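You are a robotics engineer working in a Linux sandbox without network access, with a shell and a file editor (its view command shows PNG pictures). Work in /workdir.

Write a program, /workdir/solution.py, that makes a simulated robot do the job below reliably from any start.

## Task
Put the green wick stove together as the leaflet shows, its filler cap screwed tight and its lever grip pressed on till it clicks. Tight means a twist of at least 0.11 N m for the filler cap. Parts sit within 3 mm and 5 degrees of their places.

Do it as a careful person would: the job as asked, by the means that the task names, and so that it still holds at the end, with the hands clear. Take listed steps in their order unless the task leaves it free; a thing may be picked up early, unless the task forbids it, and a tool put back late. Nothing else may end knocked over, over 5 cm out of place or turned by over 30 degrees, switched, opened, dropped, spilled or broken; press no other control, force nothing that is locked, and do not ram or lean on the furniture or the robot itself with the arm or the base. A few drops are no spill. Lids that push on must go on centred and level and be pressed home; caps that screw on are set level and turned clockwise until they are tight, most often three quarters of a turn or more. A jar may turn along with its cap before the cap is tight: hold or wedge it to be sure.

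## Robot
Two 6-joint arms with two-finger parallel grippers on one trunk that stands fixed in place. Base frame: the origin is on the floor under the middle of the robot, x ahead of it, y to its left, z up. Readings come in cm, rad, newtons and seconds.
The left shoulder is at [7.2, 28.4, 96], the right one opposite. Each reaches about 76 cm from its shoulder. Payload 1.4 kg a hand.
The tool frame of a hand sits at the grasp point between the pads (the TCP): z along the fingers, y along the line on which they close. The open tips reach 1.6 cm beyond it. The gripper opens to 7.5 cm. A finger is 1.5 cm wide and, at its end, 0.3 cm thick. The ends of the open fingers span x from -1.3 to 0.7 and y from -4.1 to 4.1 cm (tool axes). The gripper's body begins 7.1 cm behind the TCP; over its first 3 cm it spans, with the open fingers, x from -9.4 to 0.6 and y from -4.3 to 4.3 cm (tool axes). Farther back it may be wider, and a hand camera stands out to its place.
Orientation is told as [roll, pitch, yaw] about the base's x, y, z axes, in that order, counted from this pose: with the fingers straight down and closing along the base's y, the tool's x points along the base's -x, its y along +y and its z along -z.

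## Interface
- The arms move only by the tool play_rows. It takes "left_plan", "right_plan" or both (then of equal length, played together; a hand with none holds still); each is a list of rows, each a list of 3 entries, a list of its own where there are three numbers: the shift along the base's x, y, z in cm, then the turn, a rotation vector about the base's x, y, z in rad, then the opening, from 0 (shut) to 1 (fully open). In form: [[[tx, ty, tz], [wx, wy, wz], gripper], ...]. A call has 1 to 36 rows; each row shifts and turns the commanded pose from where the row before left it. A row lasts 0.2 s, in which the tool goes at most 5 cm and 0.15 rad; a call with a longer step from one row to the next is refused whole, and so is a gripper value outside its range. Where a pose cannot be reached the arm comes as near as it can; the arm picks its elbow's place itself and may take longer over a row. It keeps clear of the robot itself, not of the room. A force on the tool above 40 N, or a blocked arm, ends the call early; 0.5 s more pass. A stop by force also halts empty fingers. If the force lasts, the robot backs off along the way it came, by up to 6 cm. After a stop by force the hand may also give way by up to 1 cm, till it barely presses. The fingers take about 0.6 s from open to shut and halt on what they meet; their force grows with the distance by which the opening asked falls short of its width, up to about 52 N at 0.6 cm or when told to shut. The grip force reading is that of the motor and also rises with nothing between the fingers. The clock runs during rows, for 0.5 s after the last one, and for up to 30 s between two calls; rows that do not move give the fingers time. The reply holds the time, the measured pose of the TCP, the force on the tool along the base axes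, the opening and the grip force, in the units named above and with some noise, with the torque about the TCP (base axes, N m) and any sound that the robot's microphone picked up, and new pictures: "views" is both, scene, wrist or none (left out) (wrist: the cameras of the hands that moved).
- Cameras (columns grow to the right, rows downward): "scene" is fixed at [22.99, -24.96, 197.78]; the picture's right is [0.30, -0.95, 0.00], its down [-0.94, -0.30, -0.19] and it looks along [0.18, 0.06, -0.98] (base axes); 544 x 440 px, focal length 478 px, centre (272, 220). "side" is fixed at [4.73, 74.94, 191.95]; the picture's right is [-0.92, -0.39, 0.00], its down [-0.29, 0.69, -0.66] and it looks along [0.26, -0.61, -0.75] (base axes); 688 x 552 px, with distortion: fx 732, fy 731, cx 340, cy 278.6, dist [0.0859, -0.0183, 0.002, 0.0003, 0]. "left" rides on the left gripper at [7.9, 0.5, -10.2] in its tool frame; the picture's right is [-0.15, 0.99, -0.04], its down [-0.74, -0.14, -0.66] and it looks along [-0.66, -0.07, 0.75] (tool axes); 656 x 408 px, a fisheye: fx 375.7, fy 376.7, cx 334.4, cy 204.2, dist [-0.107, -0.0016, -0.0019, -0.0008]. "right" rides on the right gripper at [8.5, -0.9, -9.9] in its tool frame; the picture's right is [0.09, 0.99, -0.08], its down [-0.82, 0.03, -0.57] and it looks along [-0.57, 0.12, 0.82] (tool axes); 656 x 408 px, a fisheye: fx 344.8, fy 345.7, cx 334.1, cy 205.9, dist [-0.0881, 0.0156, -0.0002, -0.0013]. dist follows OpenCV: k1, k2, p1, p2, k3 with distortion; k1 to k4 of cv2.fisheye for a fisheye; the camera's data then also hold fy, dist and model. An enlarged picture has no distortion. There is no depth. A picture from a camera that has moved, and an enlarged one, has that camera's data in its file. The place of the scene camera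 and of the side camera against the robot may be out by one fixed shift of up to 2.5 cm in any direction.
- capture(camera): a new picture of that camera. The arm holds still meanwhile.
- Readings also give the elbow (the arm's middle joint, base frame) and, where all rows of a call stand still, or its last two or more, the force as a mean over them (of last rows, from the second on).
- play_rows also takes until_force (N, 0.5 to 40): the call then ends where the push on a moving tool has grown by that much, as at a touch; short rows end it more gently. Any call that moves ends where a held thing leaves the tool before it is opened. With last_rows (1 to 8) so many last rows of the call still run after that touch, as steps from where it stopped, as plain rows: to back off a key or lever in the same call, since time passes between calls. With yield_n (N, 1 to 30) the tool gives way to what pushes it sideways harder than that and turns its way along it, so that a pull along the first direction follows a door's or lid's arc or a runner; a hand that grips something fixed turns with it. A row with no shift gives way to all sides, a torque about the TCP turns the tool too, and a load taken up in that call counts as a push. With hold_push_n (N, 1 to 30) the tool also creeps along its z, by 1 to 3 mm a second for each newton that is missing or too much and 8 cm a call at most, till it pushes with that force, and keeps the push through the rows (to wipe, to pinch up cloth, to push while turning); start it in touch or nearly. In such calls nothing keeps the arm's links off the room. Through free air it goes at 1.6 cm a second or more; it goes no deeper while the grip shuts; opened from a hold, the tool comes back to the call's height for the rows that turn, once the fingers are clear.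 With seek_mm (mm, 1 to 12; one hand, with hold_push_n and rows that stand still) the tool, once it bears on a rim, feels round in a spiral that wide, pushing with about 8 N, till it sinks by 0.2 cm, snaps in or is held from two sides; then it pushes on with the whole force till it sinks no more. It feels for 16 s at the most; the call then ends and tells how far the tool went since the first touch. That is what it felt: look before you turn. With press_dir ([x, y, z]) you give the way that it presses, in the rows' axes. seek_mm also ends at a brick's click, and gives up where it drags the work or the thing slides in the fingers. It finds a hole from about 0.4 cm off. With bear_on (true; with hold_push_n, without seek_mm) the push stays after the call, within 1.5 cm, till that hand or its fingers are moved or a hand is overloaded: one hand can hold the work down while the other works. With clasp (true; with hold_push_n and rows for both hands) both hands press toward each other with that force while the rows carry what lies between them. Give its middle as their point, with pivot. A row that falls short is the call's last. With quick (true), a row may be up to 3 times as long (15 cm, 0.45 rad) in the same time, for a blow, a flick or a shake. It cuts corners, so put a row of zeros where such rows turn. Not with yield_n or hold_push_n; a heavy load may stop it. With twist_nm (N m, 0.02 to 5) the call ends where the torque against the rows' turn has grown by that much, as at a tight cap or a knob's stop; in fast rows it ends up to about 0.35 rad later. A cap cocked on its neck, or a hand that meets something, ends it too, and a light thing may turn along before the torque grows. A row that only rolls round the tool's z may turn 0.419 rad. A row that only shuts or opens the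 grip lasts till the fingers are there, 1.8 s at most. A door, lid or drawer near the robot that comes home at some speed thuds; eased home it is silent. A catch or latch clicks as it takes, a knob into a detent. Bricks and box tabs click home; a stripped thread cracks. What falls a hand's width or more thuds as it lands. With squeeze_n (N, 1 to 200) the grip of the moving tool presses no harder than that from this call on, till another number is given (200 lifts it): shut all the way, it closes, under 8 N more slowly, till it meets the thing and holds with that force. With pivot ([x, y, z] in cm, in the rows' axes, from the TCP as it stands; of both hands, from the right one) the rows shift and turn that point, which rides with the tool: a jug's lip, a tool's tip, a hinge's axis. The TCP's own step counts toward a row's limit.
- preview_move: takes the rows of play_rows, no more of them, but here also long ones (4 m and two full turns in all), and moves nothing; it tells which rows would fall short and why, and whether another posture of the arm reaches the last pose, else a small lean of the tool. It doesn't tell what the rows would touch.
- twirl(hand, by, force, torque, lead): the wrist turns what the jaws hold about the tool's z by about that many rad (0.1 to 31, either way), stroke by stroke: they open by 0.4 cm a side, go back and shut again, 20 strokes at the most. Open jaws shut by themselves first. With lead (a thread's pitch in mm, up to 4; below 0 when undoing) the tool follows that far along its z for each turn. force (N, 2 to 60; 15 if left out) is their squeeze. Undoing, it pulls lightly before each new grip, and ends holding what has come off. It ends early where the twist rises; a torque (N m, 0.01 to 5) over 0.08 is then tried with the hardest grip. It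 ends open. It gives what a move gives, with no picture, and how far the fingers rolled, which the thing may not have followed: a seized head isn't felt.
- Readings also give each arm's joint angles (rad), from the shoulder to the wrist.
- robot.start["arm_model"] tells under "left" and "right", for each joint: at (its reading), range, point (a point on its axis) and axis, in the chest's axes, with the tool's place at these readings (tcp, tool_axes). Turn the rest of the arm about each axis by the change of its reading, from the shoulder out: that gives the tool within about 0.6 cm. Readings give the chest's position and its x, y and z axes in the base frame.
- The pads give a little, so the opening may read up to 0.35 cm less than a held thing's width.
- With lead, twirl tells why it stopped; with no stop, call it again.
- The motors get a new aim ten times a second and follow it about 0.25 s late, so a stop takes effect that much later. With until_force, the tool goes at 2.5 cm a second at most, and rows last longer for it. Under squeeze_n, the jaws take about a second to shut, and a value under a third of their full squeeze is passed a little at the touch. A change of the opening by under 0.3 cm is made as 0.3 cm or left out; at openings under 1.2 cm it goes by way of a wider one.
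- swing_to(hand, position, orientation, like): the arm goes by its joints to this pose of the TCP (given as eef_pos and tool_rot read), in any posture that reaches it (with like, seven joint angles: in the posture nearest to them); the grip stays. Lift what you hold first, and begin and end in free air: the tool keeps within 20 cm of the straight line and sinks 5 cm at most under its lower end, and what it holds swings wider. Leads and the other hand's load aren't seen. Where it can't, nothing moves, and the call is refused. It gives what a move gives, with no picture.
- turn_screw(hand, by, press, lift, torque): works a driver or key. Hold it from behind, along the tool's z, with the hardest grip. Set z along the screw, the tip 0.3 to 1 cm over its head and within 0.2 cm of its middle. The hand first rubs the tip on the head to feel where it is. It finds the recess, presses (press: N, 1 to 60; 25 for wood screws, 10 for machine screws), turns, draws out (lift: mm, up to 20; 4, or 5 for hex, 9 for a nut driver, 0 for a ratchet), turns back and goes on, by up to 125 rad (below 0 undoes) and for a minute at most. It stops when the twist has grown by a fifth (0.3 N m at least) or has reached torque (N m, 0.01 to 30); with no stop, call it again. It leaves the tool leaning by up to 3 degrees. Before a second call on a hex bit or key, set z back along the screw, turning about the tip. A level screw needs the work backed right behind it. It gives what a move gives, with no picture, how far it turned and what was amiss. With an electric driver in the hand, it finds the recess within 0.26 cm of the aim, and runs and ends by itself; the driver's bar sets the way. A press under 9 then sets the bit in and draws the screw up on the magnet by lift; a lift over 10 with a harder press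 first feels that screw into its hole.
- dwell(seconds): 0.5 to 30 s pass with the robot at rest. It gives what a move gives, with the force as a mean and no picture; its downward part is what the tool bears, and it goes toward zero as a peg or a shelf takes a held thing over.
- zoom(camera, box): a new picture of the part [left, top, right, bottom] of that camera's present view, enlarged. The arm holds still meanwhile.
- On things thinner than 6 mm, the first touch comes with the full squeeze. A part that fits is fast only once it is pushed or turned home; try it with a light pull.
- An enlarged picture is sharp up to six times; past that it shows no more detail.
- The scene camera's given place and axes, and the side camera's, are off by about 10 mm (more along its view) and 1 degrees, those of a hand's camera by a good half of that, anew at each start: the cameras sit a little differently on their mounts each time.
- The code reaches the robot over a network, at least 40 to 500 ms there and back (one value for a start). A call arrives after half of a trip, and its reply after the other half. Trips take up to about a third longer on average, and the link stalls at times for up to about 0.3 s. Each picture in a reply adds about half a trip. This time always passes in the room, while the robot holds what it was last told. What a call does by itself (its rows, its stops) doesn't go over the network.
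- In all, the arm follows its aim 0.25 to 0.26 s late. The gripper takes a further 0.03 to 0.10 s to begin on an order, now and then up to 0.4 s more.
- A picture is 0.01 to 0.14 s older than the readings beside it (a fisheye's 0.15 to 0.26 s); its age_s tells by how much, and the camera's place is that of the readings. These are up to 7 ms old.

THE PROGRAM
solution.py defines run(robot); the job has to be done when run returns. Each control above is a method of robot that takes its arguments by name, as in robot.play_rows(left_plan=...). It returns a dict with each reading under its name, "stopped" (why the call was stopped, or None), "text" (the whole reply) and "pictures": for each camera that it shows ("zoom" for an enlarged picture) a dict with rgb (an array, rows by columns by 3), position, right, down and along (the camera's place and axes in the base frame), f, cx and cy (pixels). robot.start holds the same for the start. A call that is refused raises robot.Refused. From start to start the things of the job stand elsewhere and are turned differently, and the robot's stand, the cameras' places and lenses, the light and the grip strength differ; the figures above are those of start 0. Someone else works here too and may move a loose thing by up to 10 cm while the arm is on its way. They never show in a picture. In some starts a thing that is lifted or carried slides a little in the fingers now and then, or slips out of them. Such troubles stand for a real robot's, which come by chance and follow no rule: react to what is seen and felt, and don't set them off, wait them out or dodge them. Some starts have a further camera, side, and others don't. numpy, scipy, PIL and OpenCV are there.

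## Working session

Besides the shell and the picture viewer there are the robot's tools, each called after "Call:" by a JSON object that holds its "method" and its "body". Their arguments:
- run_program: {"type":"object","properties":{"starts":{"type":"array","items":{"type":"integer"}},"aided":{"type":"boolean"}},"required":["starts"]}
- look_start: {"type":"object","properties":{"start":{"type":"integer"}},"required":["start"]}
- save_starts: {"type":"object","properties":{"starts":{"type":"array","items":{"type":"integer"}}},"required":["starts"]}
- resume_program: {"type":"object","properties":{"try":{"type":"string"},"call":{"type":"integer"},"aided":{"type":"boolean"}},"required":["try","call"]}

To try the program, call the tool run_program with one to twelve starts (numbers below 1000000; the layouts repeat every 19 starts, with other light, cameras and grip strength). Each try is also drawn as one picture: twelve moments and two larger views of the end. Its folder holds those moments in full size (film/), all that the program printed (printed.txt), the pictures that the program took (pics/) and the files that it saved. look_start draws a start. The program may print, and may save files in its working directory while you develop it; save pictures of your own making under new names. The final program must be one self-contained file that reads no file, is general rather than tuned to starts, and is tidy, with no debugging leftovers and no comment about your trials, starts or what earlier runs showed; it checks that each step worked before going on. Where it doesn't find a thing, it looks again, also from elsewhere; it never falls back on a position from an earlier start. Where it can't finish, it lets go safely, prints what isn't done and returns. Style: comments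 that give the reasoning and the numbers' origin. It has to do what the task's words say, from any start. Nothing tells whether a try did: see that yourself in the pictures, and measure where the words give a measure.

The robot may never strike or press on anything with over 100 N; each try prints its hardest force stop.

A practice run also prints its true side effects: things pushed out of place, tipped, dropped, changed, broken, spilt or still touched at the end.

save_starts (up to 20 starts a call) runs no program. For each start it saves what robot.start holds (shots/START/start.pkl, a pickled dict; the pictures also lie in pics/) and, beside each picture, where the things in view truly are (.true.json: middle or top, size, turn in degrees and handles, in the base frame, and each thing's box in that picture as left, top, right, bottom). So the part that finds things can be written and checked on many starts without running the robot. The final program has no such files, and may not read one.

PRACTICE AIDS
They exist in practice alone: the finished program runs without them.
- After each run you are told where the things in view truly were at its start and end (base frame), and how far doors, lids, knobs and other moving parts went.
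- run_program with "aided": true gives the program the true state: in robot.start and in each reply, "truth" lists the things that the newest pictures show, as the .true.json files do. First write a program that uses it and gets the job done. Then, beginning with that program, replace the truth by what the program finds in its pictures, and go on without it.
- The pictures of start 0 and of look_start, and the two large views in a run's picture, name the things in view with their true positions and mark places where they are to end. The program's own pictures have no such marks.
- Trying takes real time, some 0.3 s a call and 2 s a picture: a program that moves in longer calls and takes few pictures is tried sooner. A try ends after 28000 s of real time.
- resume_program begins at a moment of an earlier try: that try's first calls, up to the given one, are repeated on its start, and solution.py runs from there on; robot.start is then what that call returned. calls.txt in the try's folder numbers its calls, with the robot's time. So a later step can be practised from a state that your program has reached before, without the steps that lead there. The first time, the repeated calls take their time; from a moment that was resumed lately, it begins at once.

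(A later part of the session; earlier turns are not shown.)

```bash
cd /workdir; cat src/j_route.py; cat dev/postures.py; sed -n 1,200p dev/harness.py
```

```text
from i_hunt import *

# ---------------------------------------------------------------------------
# Moving an arm through free air
# ---------------------------------------------------------------------------

LEEWAY = 0.08  # rad kept from joint limits: the command lies up to that far from the reading
BERTH = 2.5  # cm kept from all things on the way, about thrice the arm's lag across its path
SHYNESS = 3.6  # cm between the arms at which the robot, going by its readings, may halt them


def load_balls(arm):
    """The hand and what it holds."""
    balls = hand_balls(round(arm.gap, 1))
    if arm.held:
        skin = apply(inv(arm.T), arm.held.at(arm.held.shape.skin(2.0)))
        balls = np.r_[balls, np.insert(skin, 3, 0.0, 1)]
    return balls


def bulk(arm, q):
    """What the other arm has to keep out of while this one is at readings q."""
    centres, radii = arm.balls(q, hand_balls(round(arm.gap, 1)))
    return Balls(centres, radii + SHYNESS)


def obstacles(world, arm):
    """All things, the other arm, and a wide berth round where a missing thing was last."""
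    other = world.other(arm)
    astray = [Balls(np.array([[*part.middle[:2], world.level]]), np.array([part.radius + 6]))
              for part in world.missing if part.known]
    return [*world.things(arm.held), *astray, bulk(other, other.q)]


def rooms(world, arm, q, enough, things, balls):
    """The free space of the arm at readings q: to the table, to itself and to each thing."""
    centres, radii = arm.balls(q, balls)
    return np.stack([np.minimum(np.min(centres[..., 2] - radii, -1) - world.level, enough),
                     clearance([arm.shoulder], centres[..., -len(balls):, :], balls[:, 3], enough),
                     *(clearance([thing], centres, radii, enough) for thing in things)], -1)


def room(world, arm, q, enough, things=None):
    return rooms(world, arm, q, enough, things or obstacles(world, arm), load_balls(arm)).min(-1)


def route(world, arm, goal, berth):
    """Readings to go through: the shortest way along a random road map, checked lazily."""
    things, balls, random = obstacles(world, arm), load_balls(arm), world.random
    ends = np.array([arm.q, goal])
    tight = rooms(world, arm, ends, berth, things, balls)

    def roomy(q):
        """Near the ends, and straight above them, the way may pass a thing as closely as they."""
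        tips = (apply(arm.as_read(angles), (0, 0, 4)) * [1, 1, 0.15] for angles in (q, ends))
        need = np.min(tight - 0.25 + 0.12 * cdist(*tips)[..., None], 1)
        return np.all(rooms(world, arm, q, berth, things, balls) >= np.minimum(need, berth), 1)

    along = np.clip(random.uniform(-0.3, 1.3, (300, 1)), 0, 1)
    aside = random.normal([0, 0, 7, 0, 0, 0], [7, 7, 6, 0.1, 0.1, 0.25], (300, 6))
    tools = nudge(arm.as_read(arm.q + along * (goal - arm.q)),
                  aside * random.uniform(0.2, 1.8, (300, 1)))
    above = shifted(arm.as_read(ends)[:, None], np.arange(3, 28, 3)[:, None] * UP)
    nodes = arm.linkage.inverse(inv(arm.linkage.foot) @ np.r_[above.reshape(-1, 4, 4), tools])
    nodes = np.clip(nodes, *(arm.linkage.limits + [1.5 * LEEWAY, -1.5 * LEEWAY]).T)
    nodes = np.r_[ends, nodes[roomy(nodes)]]
    marks = apply(arm.as_read(nodes), [(0, 0, 4), (10, 0, -12), (-9, 0, -8)]).reshape(-1, 9)
    lengths = cdist(marks, marks) / np.sqrt(3) + 2  # each corner costs 2 cm

    @functools.lru_cache(None)
    def clear(a, b):
        way = np.linspace(nodes[a], nodes[b], int(lengths[a, b] / 0.7) + 3)
        return roomy(way[3::6]).all() and roomy(way).all()

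    for _ in range(900):
        before = dijkstra(lengths, indices=1, return_predecessors=True)[1]
        if before[0] < 0:
            break
        way = [0]
        while way[-1] != 1:
            way.append(before[way[-1]])
        blocked = next((leg for leg in zip(way, way[1:]) if not clear(*leg)), None)
        if blocked is None:
            return nodes[way[1:]]
        lengths[blocked] = lengths[blocked[::-1]] = np.inf
        lengths[list(blocked)] += 1  # where one way is blocked, the next ones tend to be
    if berth > 1.5:
        return route(world, arm, goal, berth / 2)
    raise Trouble(f"the {arm.side} arm has no free way")


def travel(world, arm, T, berth=BERTH):
    arm.follow(route(world, arm, arm.joints(T), berth), 3.0 if arm.held else 4.0)
    arm.droop = arm.lead


def tour(world, arm, poses, berth):
    """Halt at each of these poses, but for those that the arm doesn't get to."""
    for T in poses:
        with contextlib.suppress(Trouble):
            travel(world, arm, T, berth)
            yield T


def back_off(world, arm):
    """Straight up, until the hand and what it holds are clear of everything."""
    poses = shifted(arm.T, np.arange(14)[:, None] * UP)
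    poses = poses[np.minimum.accumulate(arm.leeway(poses)) >= min(arm.leeway(arm.T), 0.02) - 0.01]
    arm.slide(poses[room(world, arm, arm.joints(poses), 1.5).argmax()])


def aimed(arm, place, target):
    """Tool poses at these places whose camera looks at the target, between the fingers."""
    mount, yaw, tilt = arm.camera.local, bearing(target - place), 0.0
    for _ in range(6):
        camera = pose(place, hand_axes(yaw, tilt + 0 * yaw)) @ mount
        tilt = tilt + 1.2 * (np.arcsin(unit(target - camera[..., :3, 3])[..., 2])
                             - np.arcsin(camera[..., 2, 2]))
    return pose(place, hand_axes(yaw, tilt))


def park(world, arm):
    """Out to the side and a little back, where the arm hides nothing of the table."""
    angle = arm.outward * 1.85
    T = arm.linkage.foot @ pose(polar(26, angle, 7), hand_axes(angle, 0.35))
    if norm(between(arm.T, T)[:3]) > 5:
        next(tour(world, arm, [T] * 3, BERTH), None)


def viewpoints(world, arm, target, berth, things=None):
    """Tool poses that have the target well in view, with the free space round each."""
    random, foot, count = world.random, arm.linkage.foot[:3, 3], 2500
    places = foot * [1, 1, 0] + polar(random.uniform(18, 58, count),
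                                      bearing(target - foot) + random.uniform(-1.2, 1.2, count),
                                      world.level + random.uniform(15, 36, count))
    turns = random.normal(0, [0, 0, 0, 0.2, 0.2, 0.35], (count, 6))
    poses = nudge(aimed(arm, places, target), turns)
    poses = np.r_[[arm.T], poses[places[:, 0] > 10]]  # what is behind the robot isn't known
    x, y, z = apply(inv(poses @ arm.camera.local), target).T
    poses = poses[(np.abs(x) < 0.6 * z) & (np.abs(y / z + 0.15) < 0.25) & (z > 24)]
    poses = poses[arm.leeway(poses) > 0.15][:400]
    free = room(world, arm, arm.joints(poses), berth + 3, things)
    return poses[free > berth], free[free > berth]


def varied(arm, poses, count):
    """So many of the poses, as different from each other as can be, from the outside in."""
    q, chosen = arm.joints(poses) * [2, 2, 1, 1, 1, 0.7], []
    for _ in range(min(count, len(poses))):
        chosen.append(cdist(q, np.r_[[q.mean(0)], q[chosen]]).min(1).argmax())
    return poses[sorted(chosen, key=lambda index: -arm.outward * q[index, 0])]


def watch(world, arm, target, busy, load=(0, 0, 0, 0)):
    """Keep out of the way of the other arm, which is to take a load (a ball on its tool) through
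    the poses `busy`. Have the camera on the target from its side, as its own sees no depth."""
    worker = world.other(arm)
    stops = worker.joints(np.array(busy))
    way = np.concatenate([np.linspace(a, b, 5) for a, b in zip(stops, np.roll(stops, 1, 0))])
    centres, radii = worker.balls(way, np.array([(0, 0, -9, 10.0), (0, 0, 1, 5.0), load]))
    swept = Balls(centres.reshape(-1, 3), np.tile(radii + SHYNESS, len(way)))
    things = obstacles(world, arm) + [swept]
    poses, free = viewpoints(world, arm, target, 3.5, things)
    if not len(poses):
        return park(world, arm)
    rays = (poses @ arm.camera.local)[:, :3, 3] - target
    hand = Thing("hand", hand_shape(2.0), busy[-1])
    in_sight = cast(world.things(worker.held) + [hand], target, rays)[0] > 1
    merit = (in_sight + np.minimum(np.abs(unit(rays) @ busy[-1][:3, 1]), 0.7) + 0.05 * free
             - 0.004 * norm(rays) + 0.2 * (norm(between(arm.T, poses)) < 1e-6))
    if norm(between(arm.T, poses[merit.argmax()])) > 1e-6:
        travel(world, arm, poses[merit.argmax()])
from harness import *
import n_job as M
def go(robot,side,count=30):
    patch(M); patch2(M); robot=Spy(robot); w=M.World(robot); M.survey(w); a=w.arms[side=='right']; rng=np.random.default_rng(1); out=[]
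    lim=a.linkage.limits; q=rng.uniform(lim[:,0]+.07,lim[:,1]-.07,(500000,6)); q[:,0]=rng.uniform(-1,1.2,len(q)); q[:,1]=rng.uniform(-.5,1.4,len(q)); q[:,2]=.5+1.8*rng.uniform(0,1,len(q))**2
    q[:,0]*=-a.outward; T=a.as_read(q+a.offsets(q)); x,y,z=M.apply(M.inv(T@a.camera.local),w.tank.middle).T
    ok=(abs(x)<.6*z)&(abs(y/z+.15)<.3)&(z>19)&(z<42)&(T[:,2,3]>w.level+12); q,T=q[ok][:1500],T[ok][:1500]
    ok=M.room(w,a,q,8)>5; T=T[ok]; log('poses',len(T))
    q=a.joints(T)*[1,2,3,1,1,.4]; ch=[]
    for _ in range(count): ch.append(M.cdist(q,np.r_[[q.mean(0)],q[ch]]).min(1).argmax())
    T=T[sorted(ch,key=lambda i:q[i,0])]
    for _ in M.tour(w,a,T,4):
        r=w.call('dwell',seconds=.5); v=w.close_up(side,M.extent(w.tank),.06)
        out.append(dict(reply={k:x for k,x in r.items() if k!='pictures'},q=a.q,view=v,lash=a.lash)); log('POSTURE',np.round(a.q*57.3),a.lead*57.3,a.offsets(a.q)*57.3)
    pickle.dump(out,open('postures.pkl','wb'))
"""Dev wrapper: logs calls and sightings of the program in src/ without touching it."""
import sys,time,pickle,os,json,glob,importlib,traceback,re
sys.path[:0]=['/workdir/src','/workdir/tools','/workdir/dev']
import numpy as np, cv2
np.set_printoptions(precision=2,suppress=True,linewidth=220)
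S=dict(n=0,f=None,k=0,truth={},t=0,t0=time.time())
def log(*a):
    if S['f'] is None: S['f']=open('log.txt','w',buffering=1)
    print('%d'%S['n'],*a,file=S['f'])
class Spy:
    def __init__(s,robot): s.r=robot; s.start=robot.start; s.Refused=robot.Refused
    def __getattr__(s,k):
        if k.startswith('__') or k=='r': raise AttributeError(k)
        def f(**kw):
            try: r=getattr(s.r,k)(**kw)
            except s.Refused as e: S['n']+=1; log('REFUSED',k,e); raise
            S['n']+=1; S['t']=r.get('time_s',S['t'])
            if r.get('truth'): S['truth']=r['truth']
            extra=[l for l in r['text'].split('\n') if l.strip() and not re.match(r'(time_s|left_|right_|chest |left joints|right joints|stops so far)',l)] if 'time_s' in r else []
            if extra or r.get('stopped'): log('TEXT',k,r.get('stopped'),' | '.join(extra)[:400])
            if 'out of reach' in r['text']: log('  AT',*[(r[a+'_eef_pos'],r[a+'_tool_rot'],r[a+'_joint angles'] if a+'_joint angles' in r else '') for a in('left','right')],[v[:14] for v in kw.values()] if 0 else '')
            return r
        return f
def draw(v,ols):
    im=v.rgb[:,:,::-1].copy()
    for o in ols:
        if not len(o): continue
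        px=v.project(o.thing.at(o.own)); ok=o.search(2.)[1]>.33
        for p,k in zip(px,ok): cv2.circle(im,tuple(np.round(p*8).astype(int)),7,(255,255,0) if k else (255,0,255),-1,cv2.LINE_AA,3)
    return im[::-1,::-1] if v.name in('left','right') else im
def patch(M):
    W=M.World; sight,match,settle=W.sight,W.match,M.Arm.settle
    def match2(s,*a,**k): S['fit']=match(s,*a,**k); return S['fit']
    def sight2(s,view,part,*a,**k):
        S['fit']=None; L0=part.frame.local; g0=part.frame.guess; C=view and s.cameras[view.name].T
        r=sight(s,view,part,*a,**k); f=S['fit']; S['k']+=1
        if f and f.count:
            log(' see#%d'%S['k'],view.name,part.name,r,'sup %.2f n%d sh%.2f'%(f.support,f.count,f.outline.share),'step',f.step[:3],f.step[3:6]/M.DEG,'sw %.3f'%f.step[7],'LOOSE' if part.frame.guess is not g0 else '')
            T=view.T; view.T=C; cv2.imwrite('s%04d.jpg'%S['k'],draw(view,[f.outline]),[1,80]); view.T=T
        else: log(' see',view and view.name,part.name,r)
        return r
    locate=W.locate
    def locate2(s,views,part,slack):
        k=S['k']; T=part.T; r=locate(s,views,part,slack)
        if S['k']-k>len(views): e=M.between(T,part.T); log('  VOTE',part.name,r,e[:3],e[3:]/M.DEG,[round(float(s.margin(v,part)+.6),2) for v in views])
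        return r
    W.locate=locate2
    def settle2(s,*a,**k):
        n=S['n']; r=settle(s,*a,**k); log(' settle',s.side,'%.3f'%r,'calls',S['n']-n,'F',s.force,'strain',s.strain[:3]); return r
    W.match,W.sight,M.Arm.settle=match2,sight2,settle2
def save(world,tag):
    r=world.robot; world.robot=None; pickle.dump((world,r.start,S['n']+S.get('base',0)),open(f'ck_{tag}.pkl','wb')); world.robot=r
    log('CHECKPOINT',tag,'sim',S['t'],'real',round(time.time()-S['t0']))
def restore(robot,path):
    world,start,S['base']=pickle.load(open(path,'rb')); robot.start=start; world.robot=robot
    import f_parts
    for p in world.parts: p.shape=f_parts.SHAPES[p.name]
    world.top=f_parts.ConvexHull(np.concatenate([p.at(p.shape.extent)[:,:2] for p in world.parts])).equations if not hasattr(world,'top') else world.top
    for a in world.arms: a.__dict__.pop('strain',0); a.__dict__.setdefault('droop',np.zeros(6)); a.__dict__.setdefault('command',a.as_read(a.q))
    for a in world.arms:
        if not hasattr(a,'skew'):
            a.skew=a.foot.slot; A=np.eye(6); A[:3,3:]=np.cross(np.eye(3),[40,0,0]).T; b=world.belief; b.x[a.skew]=A@b.x[a.skew]; b.P[a.skew]=A@b.P[a.skew]; b.P[:,a.skew]=b.P[:,a.skew]@A.T
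    D=world.__dict__
    for k,v in dict(random=np.random.default_rng(0),missing=[],sounds=[],mishaps=0,pulled=False).items(): D.setdefault(k,v)
    if 'tank' not in D: world.tank=world.named('tank')[0]
    for p in world.parts+world.missing: p.__dict__.setdefault('known',True); p.__dict__.setdefault('examined',[]); p.__dict__.setdefault('home',None); p.__dict__.setdefault('searches',0)
    for a in world.arms: a.__dict__.setdefault('width',a.gap+.1); a.shoulder=f_parts.Balls(a.linkage.foot[None,:3,3],np.array([5.5])); a.linkage.limits[2,0]=a.linkage.crook+0.2
    return world
def report(world):
    for p in world.parts: log('  ',p.name,p.middle,'yaw %.0f'%np.degrees(np.arctan2(p.T[1,0],p.T[0,0])))
    b=world.belief; log('scale %.4f level %.2f'%(world.scale,world.level))
    for a in world.arms: log(a.side,'zeros',b.x[a.zeros]*57.3,'sd',np.sqrt(np.diag(b.P)[a.zeros])*57.3,'skew',b.x[a.skew]*[1,1,1,57,57,57],'cam',b.x[a.camera.slot][:3],'sd',np.sqrt(np.diag(b.P)[a.camera.slot][:3]))

def patch2(M):
    """log the job's steps and keep a checkpoint before each move"""
    import k_survey,m_handle,l_plan,j_route
    carry,inspect,get_clear,spot,survey,advance=M.carry,M.inspect,M.get_clear,k_survey.spot,M.survey,M.advance
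    def advance2(w,name): save(w,str(S['n']+S.get('base',0))); advance(w,name)
    def carry2(w,m):
        log('=====',m.part.name,m.arm.side,'q %.2f'%m.value,'pinch',m.index[1],'tilt',round(M.TILTS[m.index[2]]/M.DEG),m.part.T[:3,3],m.target.T[:3,3],'SEAT' if m.target.is_seat else 'stop','cpu',round(time.process_time())); carry(w,m)
    def inspect2(w,p):
        e=M.between(M.respun(p.name,p.seat,p.frame.local),p.frame.local); log('RESULT',p.name,'%.2f'%M.misfit(p,w.tank.T@p.seat),e[:3],e[3:]/M.DEG); inspect(w,p)
    def get_clear2(w):
        if sys.exc_info()[0]: log('TROUBLE',sys.exc_info()[1],'@',' '.join('%s:%d'%(f.name,f.lineno) for f in traceback.extract_tb(sys.exc_info()[2])[3:]),'gaps',[a.gap for a in w.arms]); save(w,'t%d'%(S['n']+S.get('base',0)))
        get_clear(w)
    ex=k_survey.examine
    def ex2(w,p,b,T): r=ex(w,p,b,T); log('EXAMINE',p.name,'%.2f'%r[0],r[2][:3,3],'z',r[2][:3,2]); return r
    k_survey.examine=ex2
    def spot2(w,v,p,*a): r=spot(w,v,p,*a); log('SPOT',v.name,p.name,'%.2f'%r[0],r[1][:3,3],'up %.1f'%r[1][2,2]); return r
    def survey2(w): survey(w); report(w); log('rods',sorted(round(float(p.like_post),2) for p in w.named('wick','post'))); save(w,'survey')
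    M.carry,M.inspect,M.get_clear,k_survey.spot,M.survey,M.advance=carry2,inspect2,get_clear2,spot2,survey2,advance2
    to=M.hand_over
    def to2(w,p,s): log('===== HAND OVER',p.name,p.T[:3,3]); to(w,p,s); log('HANDED',p.name,p.T[:3,3],p.T[:3,2])
    M.hand_over=to2
    D=M.Delivery; check,sink,bear,hold=D.check,D.sink,M.Arm.bear,m_handle.take_hold
    def check2(s): r=check(s); log('  check %.2f h %.2f gap %.2f'%(r,s.height,s.arm.gap)); return r
    def sink2(s,*a): r=sink(s,*a); log('  sink',r if r else 'BLOCKED','h %.2f'%s.height,s.arm.force); return r
    def bear2(s,T,F,p,**k): bear(s,T,F,p,**k); log('  bear %.0f z %.2f'%(F[2],s.T[2,3]),s.force,'Mz',s.moment[2])
    def hold2(a,p,*k): hold(a,p,*k); log('  hold',p.name,a.gap)
    D.check,D.sink,M.Arm.bear,m_handle.take_hold=check2,sink2,bear2,hold2
def full(robot,ck=None,steps=None,trial=None,before=None):
    import n_job as M
    patch(M); patch2(M); robot=Spy(robot)
    if steps: M.STEPS=steps
    if ck:
        w=restore(robot,'/workdir/runs/'+ck); M.World=lambda r: w; M.survey=before or (lambda w: None)
    if trial:
        import trials; sv=M.survey
        def sv2(w): sv(w); getattr(trials,trial[0])(w,*trial[1:])
        M.survey=sv2
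    try: M.run(robot)
    except Exception: log('CRASH',traceback.format_exc()); print('CRASH')
    log('END sim',S['t'],'real',round(time.time()-S['t0']),'cpu',round(time.process_time()))
def old_view(w,run,call):
    """the zoom picture of that call as a View, with its arm put where it was"""
    from PIL import Image; import n_job as M
    z=[int(l.split()[0]) for l in open(run+'/calls.txt') if l.split()[-1]=='zoom']
    fs=sorted(glob.glob(run+'/pics/*_zoom.png'),key=lambda f:int(os.path.basename(f).split('_')[0])); f=fs[z.index(call)-len(z)]
    d=json.load(open(f[:-3]+'json')); d['rgb']=np.array(Image.open(f).convert('RGB')); C=M.camera_pose(d)
    def cost(n):
        c=w.cameras[n]
        return M.norm(C[:3,3]-(c.T if c.parent is None else c.parent.linkage.foot)[:3,3])
    name=min(w.cameras,key=cost)
    for l in open(run+'/log.txt'):
        p=l.split()
        if p[0]==str(call) and p[1].startswith('see'): name=p[2]; break
    c=w.cameras[name]
    if c.parent is not None:
        a=c.parent; a.q=a.linkage.inverse(M.inv(a.linkage.foot)@C@M.inv(c.guess)); a.links=a.q+a.linkage.sag(a.q)
    return M.View(name,d,c.T)
```

```bash
cd /workdir; cat src/m_handle.py src/n_job.py
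```

```text
from l_plan import *

# ---------------------------------------------------------------------------
# Taking a part and setting it down
# ---------------------------------------------------------------------------

HANGING = spread([0.3, 0.3, 0.7], 0.04)  # what lifting a tight rod may do to its rack
STEERING = np.array([0.4, 0.4, 0.4, 0.02, 0.02, 0.04])  # a step of it that a look still follows


def misfit(part, T):
    """How far a part is from a pose, as a share of the 3 mm and 5 degrees that the task allows.
    Heights count for less: a part that is down is down, and it's the shapes that are off."""
    aim = part.placed(respun(part.name, T, part.T))
    return max(norm((part.middle - aim.middle) * [1, 1, 0.6]) / 0.3,
               norm(between(aim.T, part.T)[3:]) / (5 * DEG))


def in_hand(arm, size):
    """How a held part may have slid and turned between the pads, which fix it across them."""
    return spread(size * np.array([0.4, 0.1, 0.4]), size * np.array([0.05, 0.12, 0.05]),
                  PINCH - arm.held.frame.local[:3, 3])


def holds(arm):
    """The jaws read up to 5 mm under a part's width, or 3 mm over it. On a sleeve's thin wall,
    which curves along the fingers, they read up to 6 mm over it."""
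    return arm.gap > 0.12 and -0.5 < arm.gap - arm.width < (0.6 if arm.width < 0.5 else 0.3)


def reach(arm, tool, hover, back=UP):
    """Aim from so far over the tool's pose, or back from it, and come to it."""
    arm.settle(shifted(tool, hover * back), 0.15, PINCH)
    arm.droop = arm.lead
    arm.slide(shifted(tool, 0.3 * back), 1.0)
    arm.settle(tool, 0.08, PINCH, tries=5)


def take_hold(arm, part, T):
    """Shut the jaws on a part that is at T."""
    held = inv(arm.T) @ T
    arm.set_gap(0)
    if not holds(arm):
        arm.set_gap(0)  # the gripper is late at times
    if not holds(arm):
        if part.frame.parent not in arm.world.arms:
            arm.world.mislay(part)
        raise Trouble(f"the jaws missed the {part.name}")
    arm.held = part
    part.frame.put(arm, arm.T @ held, NO_SLACK)
    part.frame.loosen(spread([0.08, 0.15, 0.08], 0.03, PINCH - held[:3, 3]))


def trace_rack(world, arm, rack):
    """See how a rack hangs on the rod in the hand, or where it has come down."""
    flat = upright([*rack.T[:2, 3], world.level], yaw_of(rack.T))
    if not (world.look({rack: HANGING, arm.held: in_hand(arm, 0.5)})[0]
            and extent(rack)[:, 2].min() > world.level - 0.4):
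        rack.frame.put(world.table, flat, ON_TABLE)
        if not world.look({rack: ON_TABLE})[0]:
            raise Trouble(f"it can't be seen whether the {arm.held.name} comes out of its rack")


def steady(world, arm, rack, aim):
    """The tool's next pose for a hanging rack, which drifts and sags: a little toward where it
    stood, the rod upright, its lowest corner some mm up, but no part of it high enough to fall."""
    step = between(rack.T, respun(rack.name, rack.home, rack.T))
    step[3:5] = np.cross(arm.held.T[:3, 2], UP)[:2]
    step = np.clip(step / 2 / STEERING, -1, 1) * STEERING
    corners = extent(rack)[::2, 2] - world.level
    step[2] = arm.T[2, 3] - aim[2, 3] + max(min(0.9 - corners.min(), 1.6 - corners.max()), 0)
    turned = nudge(rack.T, step) @ inv(rack.T) @ aim
    return turned if arm.leeway(turned) > 2 * LEEWAY else shifted(aim, step[2] * UP)


def draw_out(world, arm, rack):
    """Lift a rod out of its rack. A post may sit so tight that the rack comes along: then it is
    held just clear of the table, until the rack has slid off it by its own weight."""
    rod, start, stood = arm.held, arm.T, rack.T
    aim = shifted(start, 0.9 * UP)
    try:
        for _ in range(45):  # that takes about 15 minutes
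            arm.lift(aim, 1.0)
            trace_rack(world, arm, rack)
            foot = rack.own(rod.T[:3, 3])
            if rack.at(foot * [1, 1, 0])[2] < world.level + 0.35:  # the rack stands
                if foot[2] > 5.7:
                    return
                rise = 5.0 if rod.name == "wick" else 0.9
                aim = shifted(aim, (arm.T[2, 3] - aim[2, 3] + rise) * UP)
                continue
            if rod.name == "wick" or foot[2] > 5.7:
                break
            rack.home = stood if rack.home is None else rack.home
            aim = steady(world, arm, rack, aim)
            for _ in range(2):
                world.call("dwell", seconds=30)
                rod.frame.loosen(in_hand(arm, 0.2))  # it creeps in the fingers, too
        raise Trouble(f"the {rod.name} doesn't come out of its rack")
    except Trouble:
        if holds(arm) and rack.own(rod.T[:3, 3])[2] < 4.5:
            arm.slide(shifted(arm.T, (start[2, 3] - arm.T[2, 3]) * UP), 0.7)
            let_go(arm, rack.frame, rod.T, 2.5)
        raise


def let_go(arm, base, T, gap):
    part, arm.held = arm.held, None
    part.frame.put(base, T, spread([0.08, 0.08, 0.12], 0.012))
    arm.set_gap(gap)
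    return part


def come_down(world, arm, T):
    """Someone may move a thing while the arm is on its way. So it halts over the height of all
    loose things, as far as it reaches, and looks round before it goes down among them."""
    rises = np.arange(0, max(world.level + 13.5 - T[2, 3], 0) + 1)
    poses = shifted(T, rises[:, None] * UP)
    free = room(world, arm, arm.joints(poses), 1.0)
    fine = (arm.leeway(poses) > LEEWAY) & (free > free[0] - 0.25) | (rises == 0)
    travel(world, arm, poses[fine][-1])
    near = [part for part in world.on(world.table)
            if norm(part.middle - T[:3, 3]) < part.radius + 25]
    for part in displaced(world, near, [arm.side, *world.fixed]):
        world.lose(part)
    if rises[fine][-1] > 1:
        travel(world, arm, T)


def lowest(arm, tool):
    """How far down the open hand reaches at this pose."""
    balls = hand_balls(arm.opening)
    return np.min(apply(tool, balls[:, :3])[:, 2] - balls[:, 3])


def deepened(arm, part, grasp):
    """The stand's band is only 6 mm high, so the tips go right down to its underside."""
    spare = lowest(arm, grasp)
    return shifted(grasp, -spare * UP) if part.name == "stand" and 0 < spare < 0.6 else grasp


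def pick(world, move):
    arm, part, source = move.arm, move.part, move.source
    grasp, before, rack = source.grasp(move.index), part.T, world.owner(source.base)
    planned, posture = source.T @ grasp, inv(part.T) @ source.T
    arm.opening, arm.width = source.gaps[move.index[1]], grasps(part)[2][move.index[1]]
    come_down(world, arm, shifted(planned, 4.5 * source.back))
    slacks = {rack: NUDGED, part: IN_RACK} if rack else {part: NUDGED}
    if world.look(slacks)[0] is False:
        world.lose(rack or part)
    seen = respun(part.name, part.T, before) @ posture
    tool = seen @ deepened(arm, part, grasp)
    if norm(between(planned, tool)[:3]) > 1.2:
        raise Trouble(f"the {part.name} has moved")
    tool = shifted(tool, max(world.level + 0.1 - lowest(arm, tool), 0) * UP)
    reach(arm, tool, 2.8, source.back)
    take_hold(arm, part, seen)
    if rack and rack is not world.tank:
        draw_out(world, arm, rack)
    elif not source.is_fast:
        arm.lift(shifted(arm.T, (source.depth + 2.3) * UP))


def make_room(world, part):
    """Pull the tank away from a part that lies close by it, by its neck or a socket: in all by
    less than the 5 cm that a thing may end out of place."""
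    tank = world.tank
    tank.home = tank.T if tank.home is None else tank.home
    knob = max(tank.at([NECK, *SOCKETS + 3 * UP]), key=lambda top: norm(top - part.middle))
    length = 4.2 - norm(between(tank.home, tank.T)[:3])
    way = length * unit((knob - tank.T[:3, 3]) * [1, 1, 0])
    tools = pose(knob - 0.7 * UP, hand_axes(YAWS, TILTS[:, None])).reshape(-1, 4, 4) @ pose(-PINCH)
    merits = [quality(world, arm, None, tools, 4.5, 3.6, False)
              * (arm.leeway(shifted(tools, 2 * way)) > LEEWAY) for arm in world.arms]
    skin = tank.at(tank.shape.skin(1.5)) + way
    if (length < 0.5 or tank.distance(part.middle[None])[0] > part.radius + 6 or not np.any(merits)
            or clearance(world.things(tank, *world.on(tank.frame)), skin, 0.0, 1.0) < 0.5):
        world.mislay(part)
        raise Trouble(f"no hand can get the {part.name} to a place")
    side, best = divmod(np.argmax(merits), len(tools))
    arm, tool = world.arms[side], tools[best]
    watch(world, world.other(arm), knob + UP, [arm.T, tool, shifted(tool, way)])
    arm.opening, grasp = 3.6, inv(tank.T) @ tool
    come_down(world, arm, shifted(tool, 4.5 * UP))
    if world.look({tank: NUDGED})[0] is False:
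        world.lose(tank)
    reach(arm, tank.T @ grasp, 2.8)
    arm.set_gap(0)
    start = arm.T
    for _ in range(14):  # each cm of lead adds a few newtons, till the tank follows
        gone = between(start, arm.T)[:3] @ unit(way)
        if gone < length - 0.3:
            arm.slide(shifted(start, min(gone + 1, length) * unit(way)), 0.5)
    arm.relax()
    tank.frame.put(world.table, shifted(tank.T, between(start, arm.T)[:3] * [1, 1, 0]), NUDGED)
    arm.set_gap(3.6)
    arm.slide(shifted(arm.T, 4.5 * UP))
    if not world.look({tank: NUDGED})[0]:
        world.lose(tank)


def hand_over(world, part, seat):
    """Pass a ring or stand to the other hand in the air. That is for when the table has no spot
    to change the grasp at, or when it lies upside down: a finger through it can't turn it over."""
    source = present_place(world, part)
    move = Move(world, source, source, source.serves)
    if move.value <= 0:
        return make_room(world, part)
    giver, taker = move.arm, world.other(move.arm)
    park(world, taker)
    if not giver.held:
        pick(world, move)
    ways = meetings(world, giver, Place(world, part, world.tank.frame, seat))
    merit, offer, grasp = max(ways, key=lambda way: way[0], default=(0, None, None))
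    if merit <= 0:
        raise Trouble(f"the {part.name} can't be handed over")
    travel(world, giver, offer)
    taker.opening, taker.width = source.gaps[0], grasps(part)[2][0]
    for distance in (10, 4.5):
        travel(world, taker, part.T @ shifted(grasp, distance * UP))
        if not world.look({part: in_hand(giver, 2)})[0]:
            raise Trouble(f"it can't be seen how the {part.name} sits in the hand")
    reach(taker, part.T @ deepened(taker, part, grasp), 2.8, part.T[:3, 2])
    take_hold(taker, part, part.T)
    giver.held = None
    giver.set_gap(source.gaps[0])
    away = -np.sign(giver.T[:, 2] @ part.T[:, 2]) * part.T[:3, 2]
    giver.slide(shifted(giver.T, 3 * away))
    taker.slide(shifted(taker.T, -3 * away))
    park(world, giver)


def lay_down(world, arm):
    """Let a part down on a free spot just as it is held, even if it then falls over."""
    part, foot, load = arm.held, arm.linkage.foot[:3, 3], load_balls(arm)
    for lean, spot in itertools.product((0, 0.3, -0.3, -0.6), free_spots(world, part, 30)):
        turn = about(2, bearing(spot - foot)) @ about(1, -lean) @ about(2, -arm.q[0])
        T = pose(spot, turn) @ shifted(arm.T, -part.middle)
        T = shifted(T, (world.level + 0.3 - np.min(apply(T, load[:, :3])[:, 2] - load[:, 3])) * UP)
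        poses = shifted(T, np.outer([4, 0], UP))
        if arm.leeway(poses).min() > LEEWAY and room(world, arm, arm.joints(poses), 1).min() > 0.1:
            travel(world, arm, poses[0])
            arm.slide(T, 0.7)
            world.mislay(let_go(arm, world.table, part.T, min(arm.gap + 1.5, FULL_GAP)))
            return arm.slide(poses[0])
    raise Trouble(f"there is no place for the {part.name}")


class Delivery:
    """Bringing a held part down on a place."""

    def __init__(self, world, move):
        self.world, self.move = world, move
        self.arm, self.part, self.target = move.arm, move.part, move.target
        self.base, self.index = world.owner(move.target.base), (move.index[0], *AS_HELD)
        self.grasp, self.aside = None, np.zeros(3)

    def tool(self, height):
        """The tool's pose that has the part so high over its place."""
        held, T = self.part.frame.local, self.target.T
        T = respun(self.part.name, T, T @ self.grasp @ held)
        return shifted(T, self.aside + height * UP) @ inv(held)

    @property
    def height(self):
        return self.part.T[2, 3] - self.target.T[2, 3]

    @property
    def foot(self):
        return self.part.frame.local[:3, 3]

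    def look(self, slack):
        """Look at the part and at what it goes on; whether the part is where it should be."""
        part, base = self.part, self.base
        points = np.r_[extent(part), self.target.T[:3, 3] + circle(6, 8, min(self.target.depth, 9))]
        verdicts = self.world.look({base: NUDGED, part: slack} if base else {part: slack}, points)
        if base and verdicts[0] is False:
            self.world.lose(base)
        return verdicts[-1] is not False

    def check(self):
        """Look how the part is held now, as it may slide; gives how far that moved the aim."""
        before = self.tool(0)
        if not (self.look(in_hand(self.arm, 1)) or self.look(in_hand(self.arm, 3))):
            raise Trouble(f"it can't be seen how the {self.part.name} sits in the hand")
        return norm(between(before, self.tool(0)) * [1, 1, 1, 4, 4, 4])

    def aim(self):
        """Choose the hand's heading at the place, for the grasp as it truly is."""
        old = self.target
        self.target = Place(self.world, self.part, old.base, old.local, old.drop)
        if self.target.serves[self.index] <= 0:
            raise Trouble(f"the {self.part.name} can't be set down as it is held")
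        self.grasp = self.target.grasp(self.index)

    def approach(self):
        for _ in range(4):
            self.aim()
            travel(self.world, self.arm, self.tool(self.target.depth + 2.5))
            if self.check() < 1.0:
                return
        raise Trouble(f"the {self.part.name} keeps sliding in the hand")

    def align(self, height):
        for _ in range(3):
            self.arm.settle(self.tool(height + 0.8), 0.15, self.foot)
            moved = self.check()
            if moved < 0.3:
                break
        if moved > 0.6:  # something gives way before the hand: don't chase it
            raise Trouble(f"the place for the {self.part.name} doesn't keep still")
        self.arm.settle(self.tool(height + 0.35), 0.05, self.foot)
        self.arm.droop = self.arm.lead

    def sink(self, start, end):
        """Lower the part, the first bit by itself; False if something stops it. Friction makes
        the arm lag by up to 0.6 cm, so twice that much strain means a touch (of some 5 N)."""
        for height in np.linspace(max(start - 0.6, end), end, int((start - end) / 2.5) + 2):
            self.arm.slide(self.tool(height), 0.7)
            while self.height > height + 0.3:
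                if self.arm.strain[2] < -1.3:
                    self.arm.relax()
                    return self.part.name in RODS and self.height < 1.3  # then it's the bottom
                self.arm.slide(self.tool(height), 0.7)
        return True

    def lower(self, end):
        """Down to that height, with a look and a fresh aim before each narrow passage. The two
        big sleeves have theirs on the burner plate."""
        gates = [self.target.depth] + [0.8] * int(self.target.depth > 9.5 * self.part.scale)
        for gate, stop in zip(gates, [gate + 1.0 for gate in gates[1:]] + [end]):
            for turn in range(5):
                self.aside = polar(0.15 * (turn > 1), 2.1 * turn)  # feel round if it doesn't go in
                self.align(gate)
                if self.sink(gate, stop):
                    break
            else:
                raise Trouble(f"the {self.part.name} doesn't go in")

    def fit(self):
        """Bring the part home and see that it is there before it is let go."""
        end = self.target.drop + (0.3 if self.part.name == "wick" else 0.1)
        for turn in range(3):
            self.lower(end)
            self.arm.settle(self.tool(end), 0.06, self.foot, tries=3)
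            self.check()
            if misfit(self.part, shifted(self.target.T, end * UP)) < 0.7 + 0.3 * turn:
                return
            self.arm.slide(self.tool(self.target.depth + 0.8))
        raise Trouble(f"the {self.part.name} doesn't sit right")

    def release(self, height=0.0):
        part, target = self.part, self.target
        rest = shifted(respun(part.name, target.T, part.T), height * UP)
        rest[:2, 3] = part.T[:2, 3]
        let_go(self.arm, target.base, rest, target.gaps[-1])
        self.arm.slide(shifted(self.arm.T, 4.5 * target.back))
        if not self.look(play(part)):
            self.world.lose(part)

    def run(self):
        self.approach()
        self.fit()
        self.release()


class Raking(Delivery):
    def run(self):
        self.approach()
        self.lower(0.4)
        for self.target in self.move.way:
            self.aim()
            self.arm.slide(self.tool(0.4), 0.7)
            self.arm.settle(self.tool(0.4), 0.2, self.foot)
        catch, back = self.move.catch, unit(between(self.target.T, self.move.target.T)[:3])
        shift = self.target.T[:3, 3] + (self.part.bore - 1) * back - catch.middle
        catch.frame.put(self.world.table, shifted(catch.T, shift * [1, 1, 0]), ON_TABLE)
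        self.arm.lift(self.tool(3.0))


class Fastening(Delivery):
    """What gets fast on the tank is never lifted once it is on, or the tank would come along."""

    @property
    def is_on(self):
        return norm(self.part.T[:3, 3] - self.target.T[:3, 3]) < self.target.depth + 0.5

    def run(self):
        try:
            if self.is_on:
                self.aim()
            else:
                self.approach()
                self.lower(self.START)
            self.fasten()
        finally:
            if self.arm.held and self.is_on:
                self.arm.relax()
                self.release(max(self.height, 0))


class Pressing(Fastening):
    START = 0.5  # the grip slides down its pin freely until it is 3 mm from home

    def fasten(self):
        arm, sounds = self.arm, self.world.sounds
        # The pin is outside the tank's foot. A push that leans inward doesn't tip the tank.
        way = -UP - 0.1 * self.base.T[:3, 0]
        for force in range(3, 36, 3):  # push fits take up to about 25 N
            with contextlib.suppress(Trouble):  # the robot may take the push for a blocked arm
                arm.bear(self.tool(self.height), force * way, self.foot, rest=2)
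            clicked = any("snap" in sound or "click" in sound for sound in sounds)
            if clicked:
                break
        for share in (0.6, 0.3):
            arm.bear(self.tool(self.height), share * force * way, self.foot)
        if not clicked:
            raise Trouble("the grip doesn't click")
        print(f"The grip has clicked at {force} N.")


class Screwing(Fastening):
    """The cap takes nearly three turns. The neck is mostly too far for a hand that points
    straight down, so the tilted hand is led round it, stroke by stroke."""

    START = 1.0  # on the neck's rim
    TIGHT = 0.22  # N m over the free run: twice what is asked, and 7 times the reading's noise
    PUSH = 4.0  # N: makes the thread catch, and keeps the tank from turning along

    def headings(self, heading, step):
        """The headings that the hand can go through from this one on, that way round."""
        free = self.target.free[self.index[:3]]
        onward = (heading + step * np.arange(1, 20)) % len(YAWS)
        return list(itertools.takewhile(lambda next_: free[next_] > 0.6 * free.max(), onward))

    def regrip(self, heading):
        """Let go, swing back and take hold again, at the height that the cap has come to."""
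        arm, cap, target = self.arm, self.part, self.target
        arm.relax()
        rest = shifted(target.T, max(self.height, 0) * UP)
        let_go(arm, target.base, rest, target.gaps[-1])
        back = [heading] + self.headings(heading, 1)
        arm.follow(arm.joints(shifted(rest, 1.5 * UP) @ target.grasps[-1, 0, back]), 4.0)
        if not self.look(spread([0.15, 0.15, 0.3], 0.04)):
            self.world.lose(cap)
        self.grasp = target.grasps[-1, 0, back[-1]]
        reach(arm, shifted(target.T, self.height * UP) @ self.grasp, 1.5)
        take_hold(arm, cap, cap.T)
        return back[-1]

    def fasten(self):
        arm, heading, twists = self.arm, self.target.heading(self.index), []
        while len(twists) < 6 * len(YAWS):
            stroke = self.headings(heading, -1)
            for heading in stroke or [heading]:
                self.grasp = self.target.grasps[-1, 0, heading]
                arm.bear(self.tool(self.height), -self.PUSH * UP, self.foot)
                twists.append(arm.moment[2])
                latest = twists[-6:] - np.clip(np.median(twists), -0.1, 0.1)  # less the friction
                if np.sum(latest > self.TIGHT) >= 2 and self.height < 0.35:
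                    print(f"The cap is tight at {latest.max():.2f} N m.")
                    return
            heading = self.regrip(heading)
        raise Trouble("the cap doesn't get tight")
from m_handle import *

# ---------------------------------------------------------------------------
# The job
# ---------------------------------------------------------------------------

STEPS = ("grip", "cap", "wick", "narrow sleeve", "spreader", "wide sleeve", "shield", "post",
         "ring", "stand")  # as the leaflet numbers them
PATIENCE = 8  # mishaps with one part, after which it is given up
MISHAPS = (Trouble, ValueError, IndexError, cv2.error)  # a fit may break down on a useless picture


def carry(world, move):
    arm, part, source, target = move.arm, move.part, move.source, move.target
    kind = Raking if move.way else Delivery
    kind = {"grip": Pressing, "cap": Screwing}[part.name] if target.is_fast else kind
    grasp = target.grasp(move.index)
    strokes = target.grasps[move.index[1:3]][target.free[move.index[:3]] * (kind is Screwing) > 0]
    busy = [arm.T, source.T @ source.grasp(move.index), *target.T @ strokes[::2],
            shifted(target.T @ grasp, target.depth * UP)]
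    load = [*apply(inv(grasp), part.shape.middle * part.scale), part.radius]
    watch(world, world.other(arm), target.T[:3, 3] + (target.depth + 2) * UP, busy, load)
    if not arm.held:
        pick(world, move)
    kind(world, move).run()
    if move.catch:
        set_aside(world, arm)
        world.mislay(move.catch)


def open_seats(world, name):
    """The farthest first, so that the hand needn't reach over what is already in."""
    taken = [part.seat for part in world.named(name) if part.seat is not None]
    free = [seat for seat in seats(name, world.scale)
            if all(norm(seat[:2, 3] - other[:2, 3]) > 1 for other in taken)]
    return sorted(free, key=lambda seat: -(world.tank.T @ seat)[0, 3])


def set_aside(world, arm):
    source = present_place(world, arm.held)
    move = best_move(Move(world, source, stop, stop.serves) for stop in stopovers(world, arm.held))
    if move and world.mishaps < PATIENCE / 2:
        carry(world, move)
    else:
        lay_down(world, arm)


def advance(world, name):
    """Make one move toward having all parts of that name in place."""
    for arm in world.arms:
        if arm.held and (arm.held.name != name or world.mishaps >= PATIENCE / 2):
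            set_aside(world, arm)
    take_stock(world)
    astray = [rod for rack in world.missing for rod in world.on(rack.frame)]
    loose = sorted((part for part in world.named(name) if part.seat is None and part not in astray),
                   key=lambda part: part.T[0, 3])
    if not loose:
        raise Trouble(f"the {name} is nowhere to be seen")
    begun = [part for part in loose if part.frame.parent in (*world.arms, world.tank.frame)]
    free = open_seats(world, name)
    if begun and begun[0].frame.parent is world.tank.frame:  # it didn't sit well: once more
        free.sort(key=lambda seat: norm(seat[:3, 3] - begun[0].frame.local[:3, 3]))
    move = next_move(world, begun[:1] or loose, free[0])
    if move:
        carry(world, move)
    elif name in HOOPS:
        hand_over(world, loose[0], free[0])
    elif begun and begun[0].frame.parent in world.arms:
        set_aside(world, begun[0].frame.parent)
    else:
        make_room(world, loose[0])
    if move and move.target.is_seat:
        move.part.seat = move.target.local
        inspect(world, move.part)
        world.mishaps = 0
    else:
        world.mishaps += 0.5  # so that detours can't go on for ever


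def inspect(world, part):
    """A part that lies loose in its seat is taken up again if it isn't well within the limits."""
    if part.name not in FASTENED and misfit(part, world.tank.T @ part.seat) > 0.75:
        part.seat = None
        raise Trouble(f"the {part.name} doesn't sit well")


def get_clear(world):
    """After a mishap: find out what the hands hold, and take them up and away."""
    for arm in world.arms:
        if arm.held and not holds(arm):
            part, arm.held = arm.held, None
            with contextlib.suppress(Trouble):
                world.lose(part)
        with contextlib.suppress(Trouble):
            arm.relax()
            if not arm.held and arm.opening == 0:
                arm.set_gap(min(arm.gap + 1, FULL_GAP))
            back_off(world, arm)
    for arm in sorted(world.arms, key=lambda arm: -arm.outward * arm.T[1, 3]) * 2:
        if not arm.held:  # a part stays over the table
            park(world, arm)


def assemble(world):
    for name in STEPS:
        while open_seats(world, name):
            try:
                advance(world, name)
            except MISHAPS as trouble:
                print(f"{name}: {trouble}")
                world.mishaps += 1
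                get_clear(world)
            if world.mishaps >= PATIENCE:
                raise Trouble(f"the {name} can't be put in")


def run(robot):
    world = World(robot)
    try:
        survey(world)
        assemble(world)
        worst = max(misfit(part, world.tank.T @ part.seat) for part in world.on(world.tank.frame))
        print(f"The stove is put together, with no part off by over {worst:.0%} of the limits.")
    except MISHAPS as trouble:
        undone = [name for name in STEPS if not world.tank or open_seats(world, name)]
        print(f"Stopped: {trouble}. Not done: {', '.join(undone)}.")
        for arm in world.arms:
            if arm.held:
                with contextlib.suppress(Trouble):
                    lay_down(world, arm)
    get_clear(world)
```

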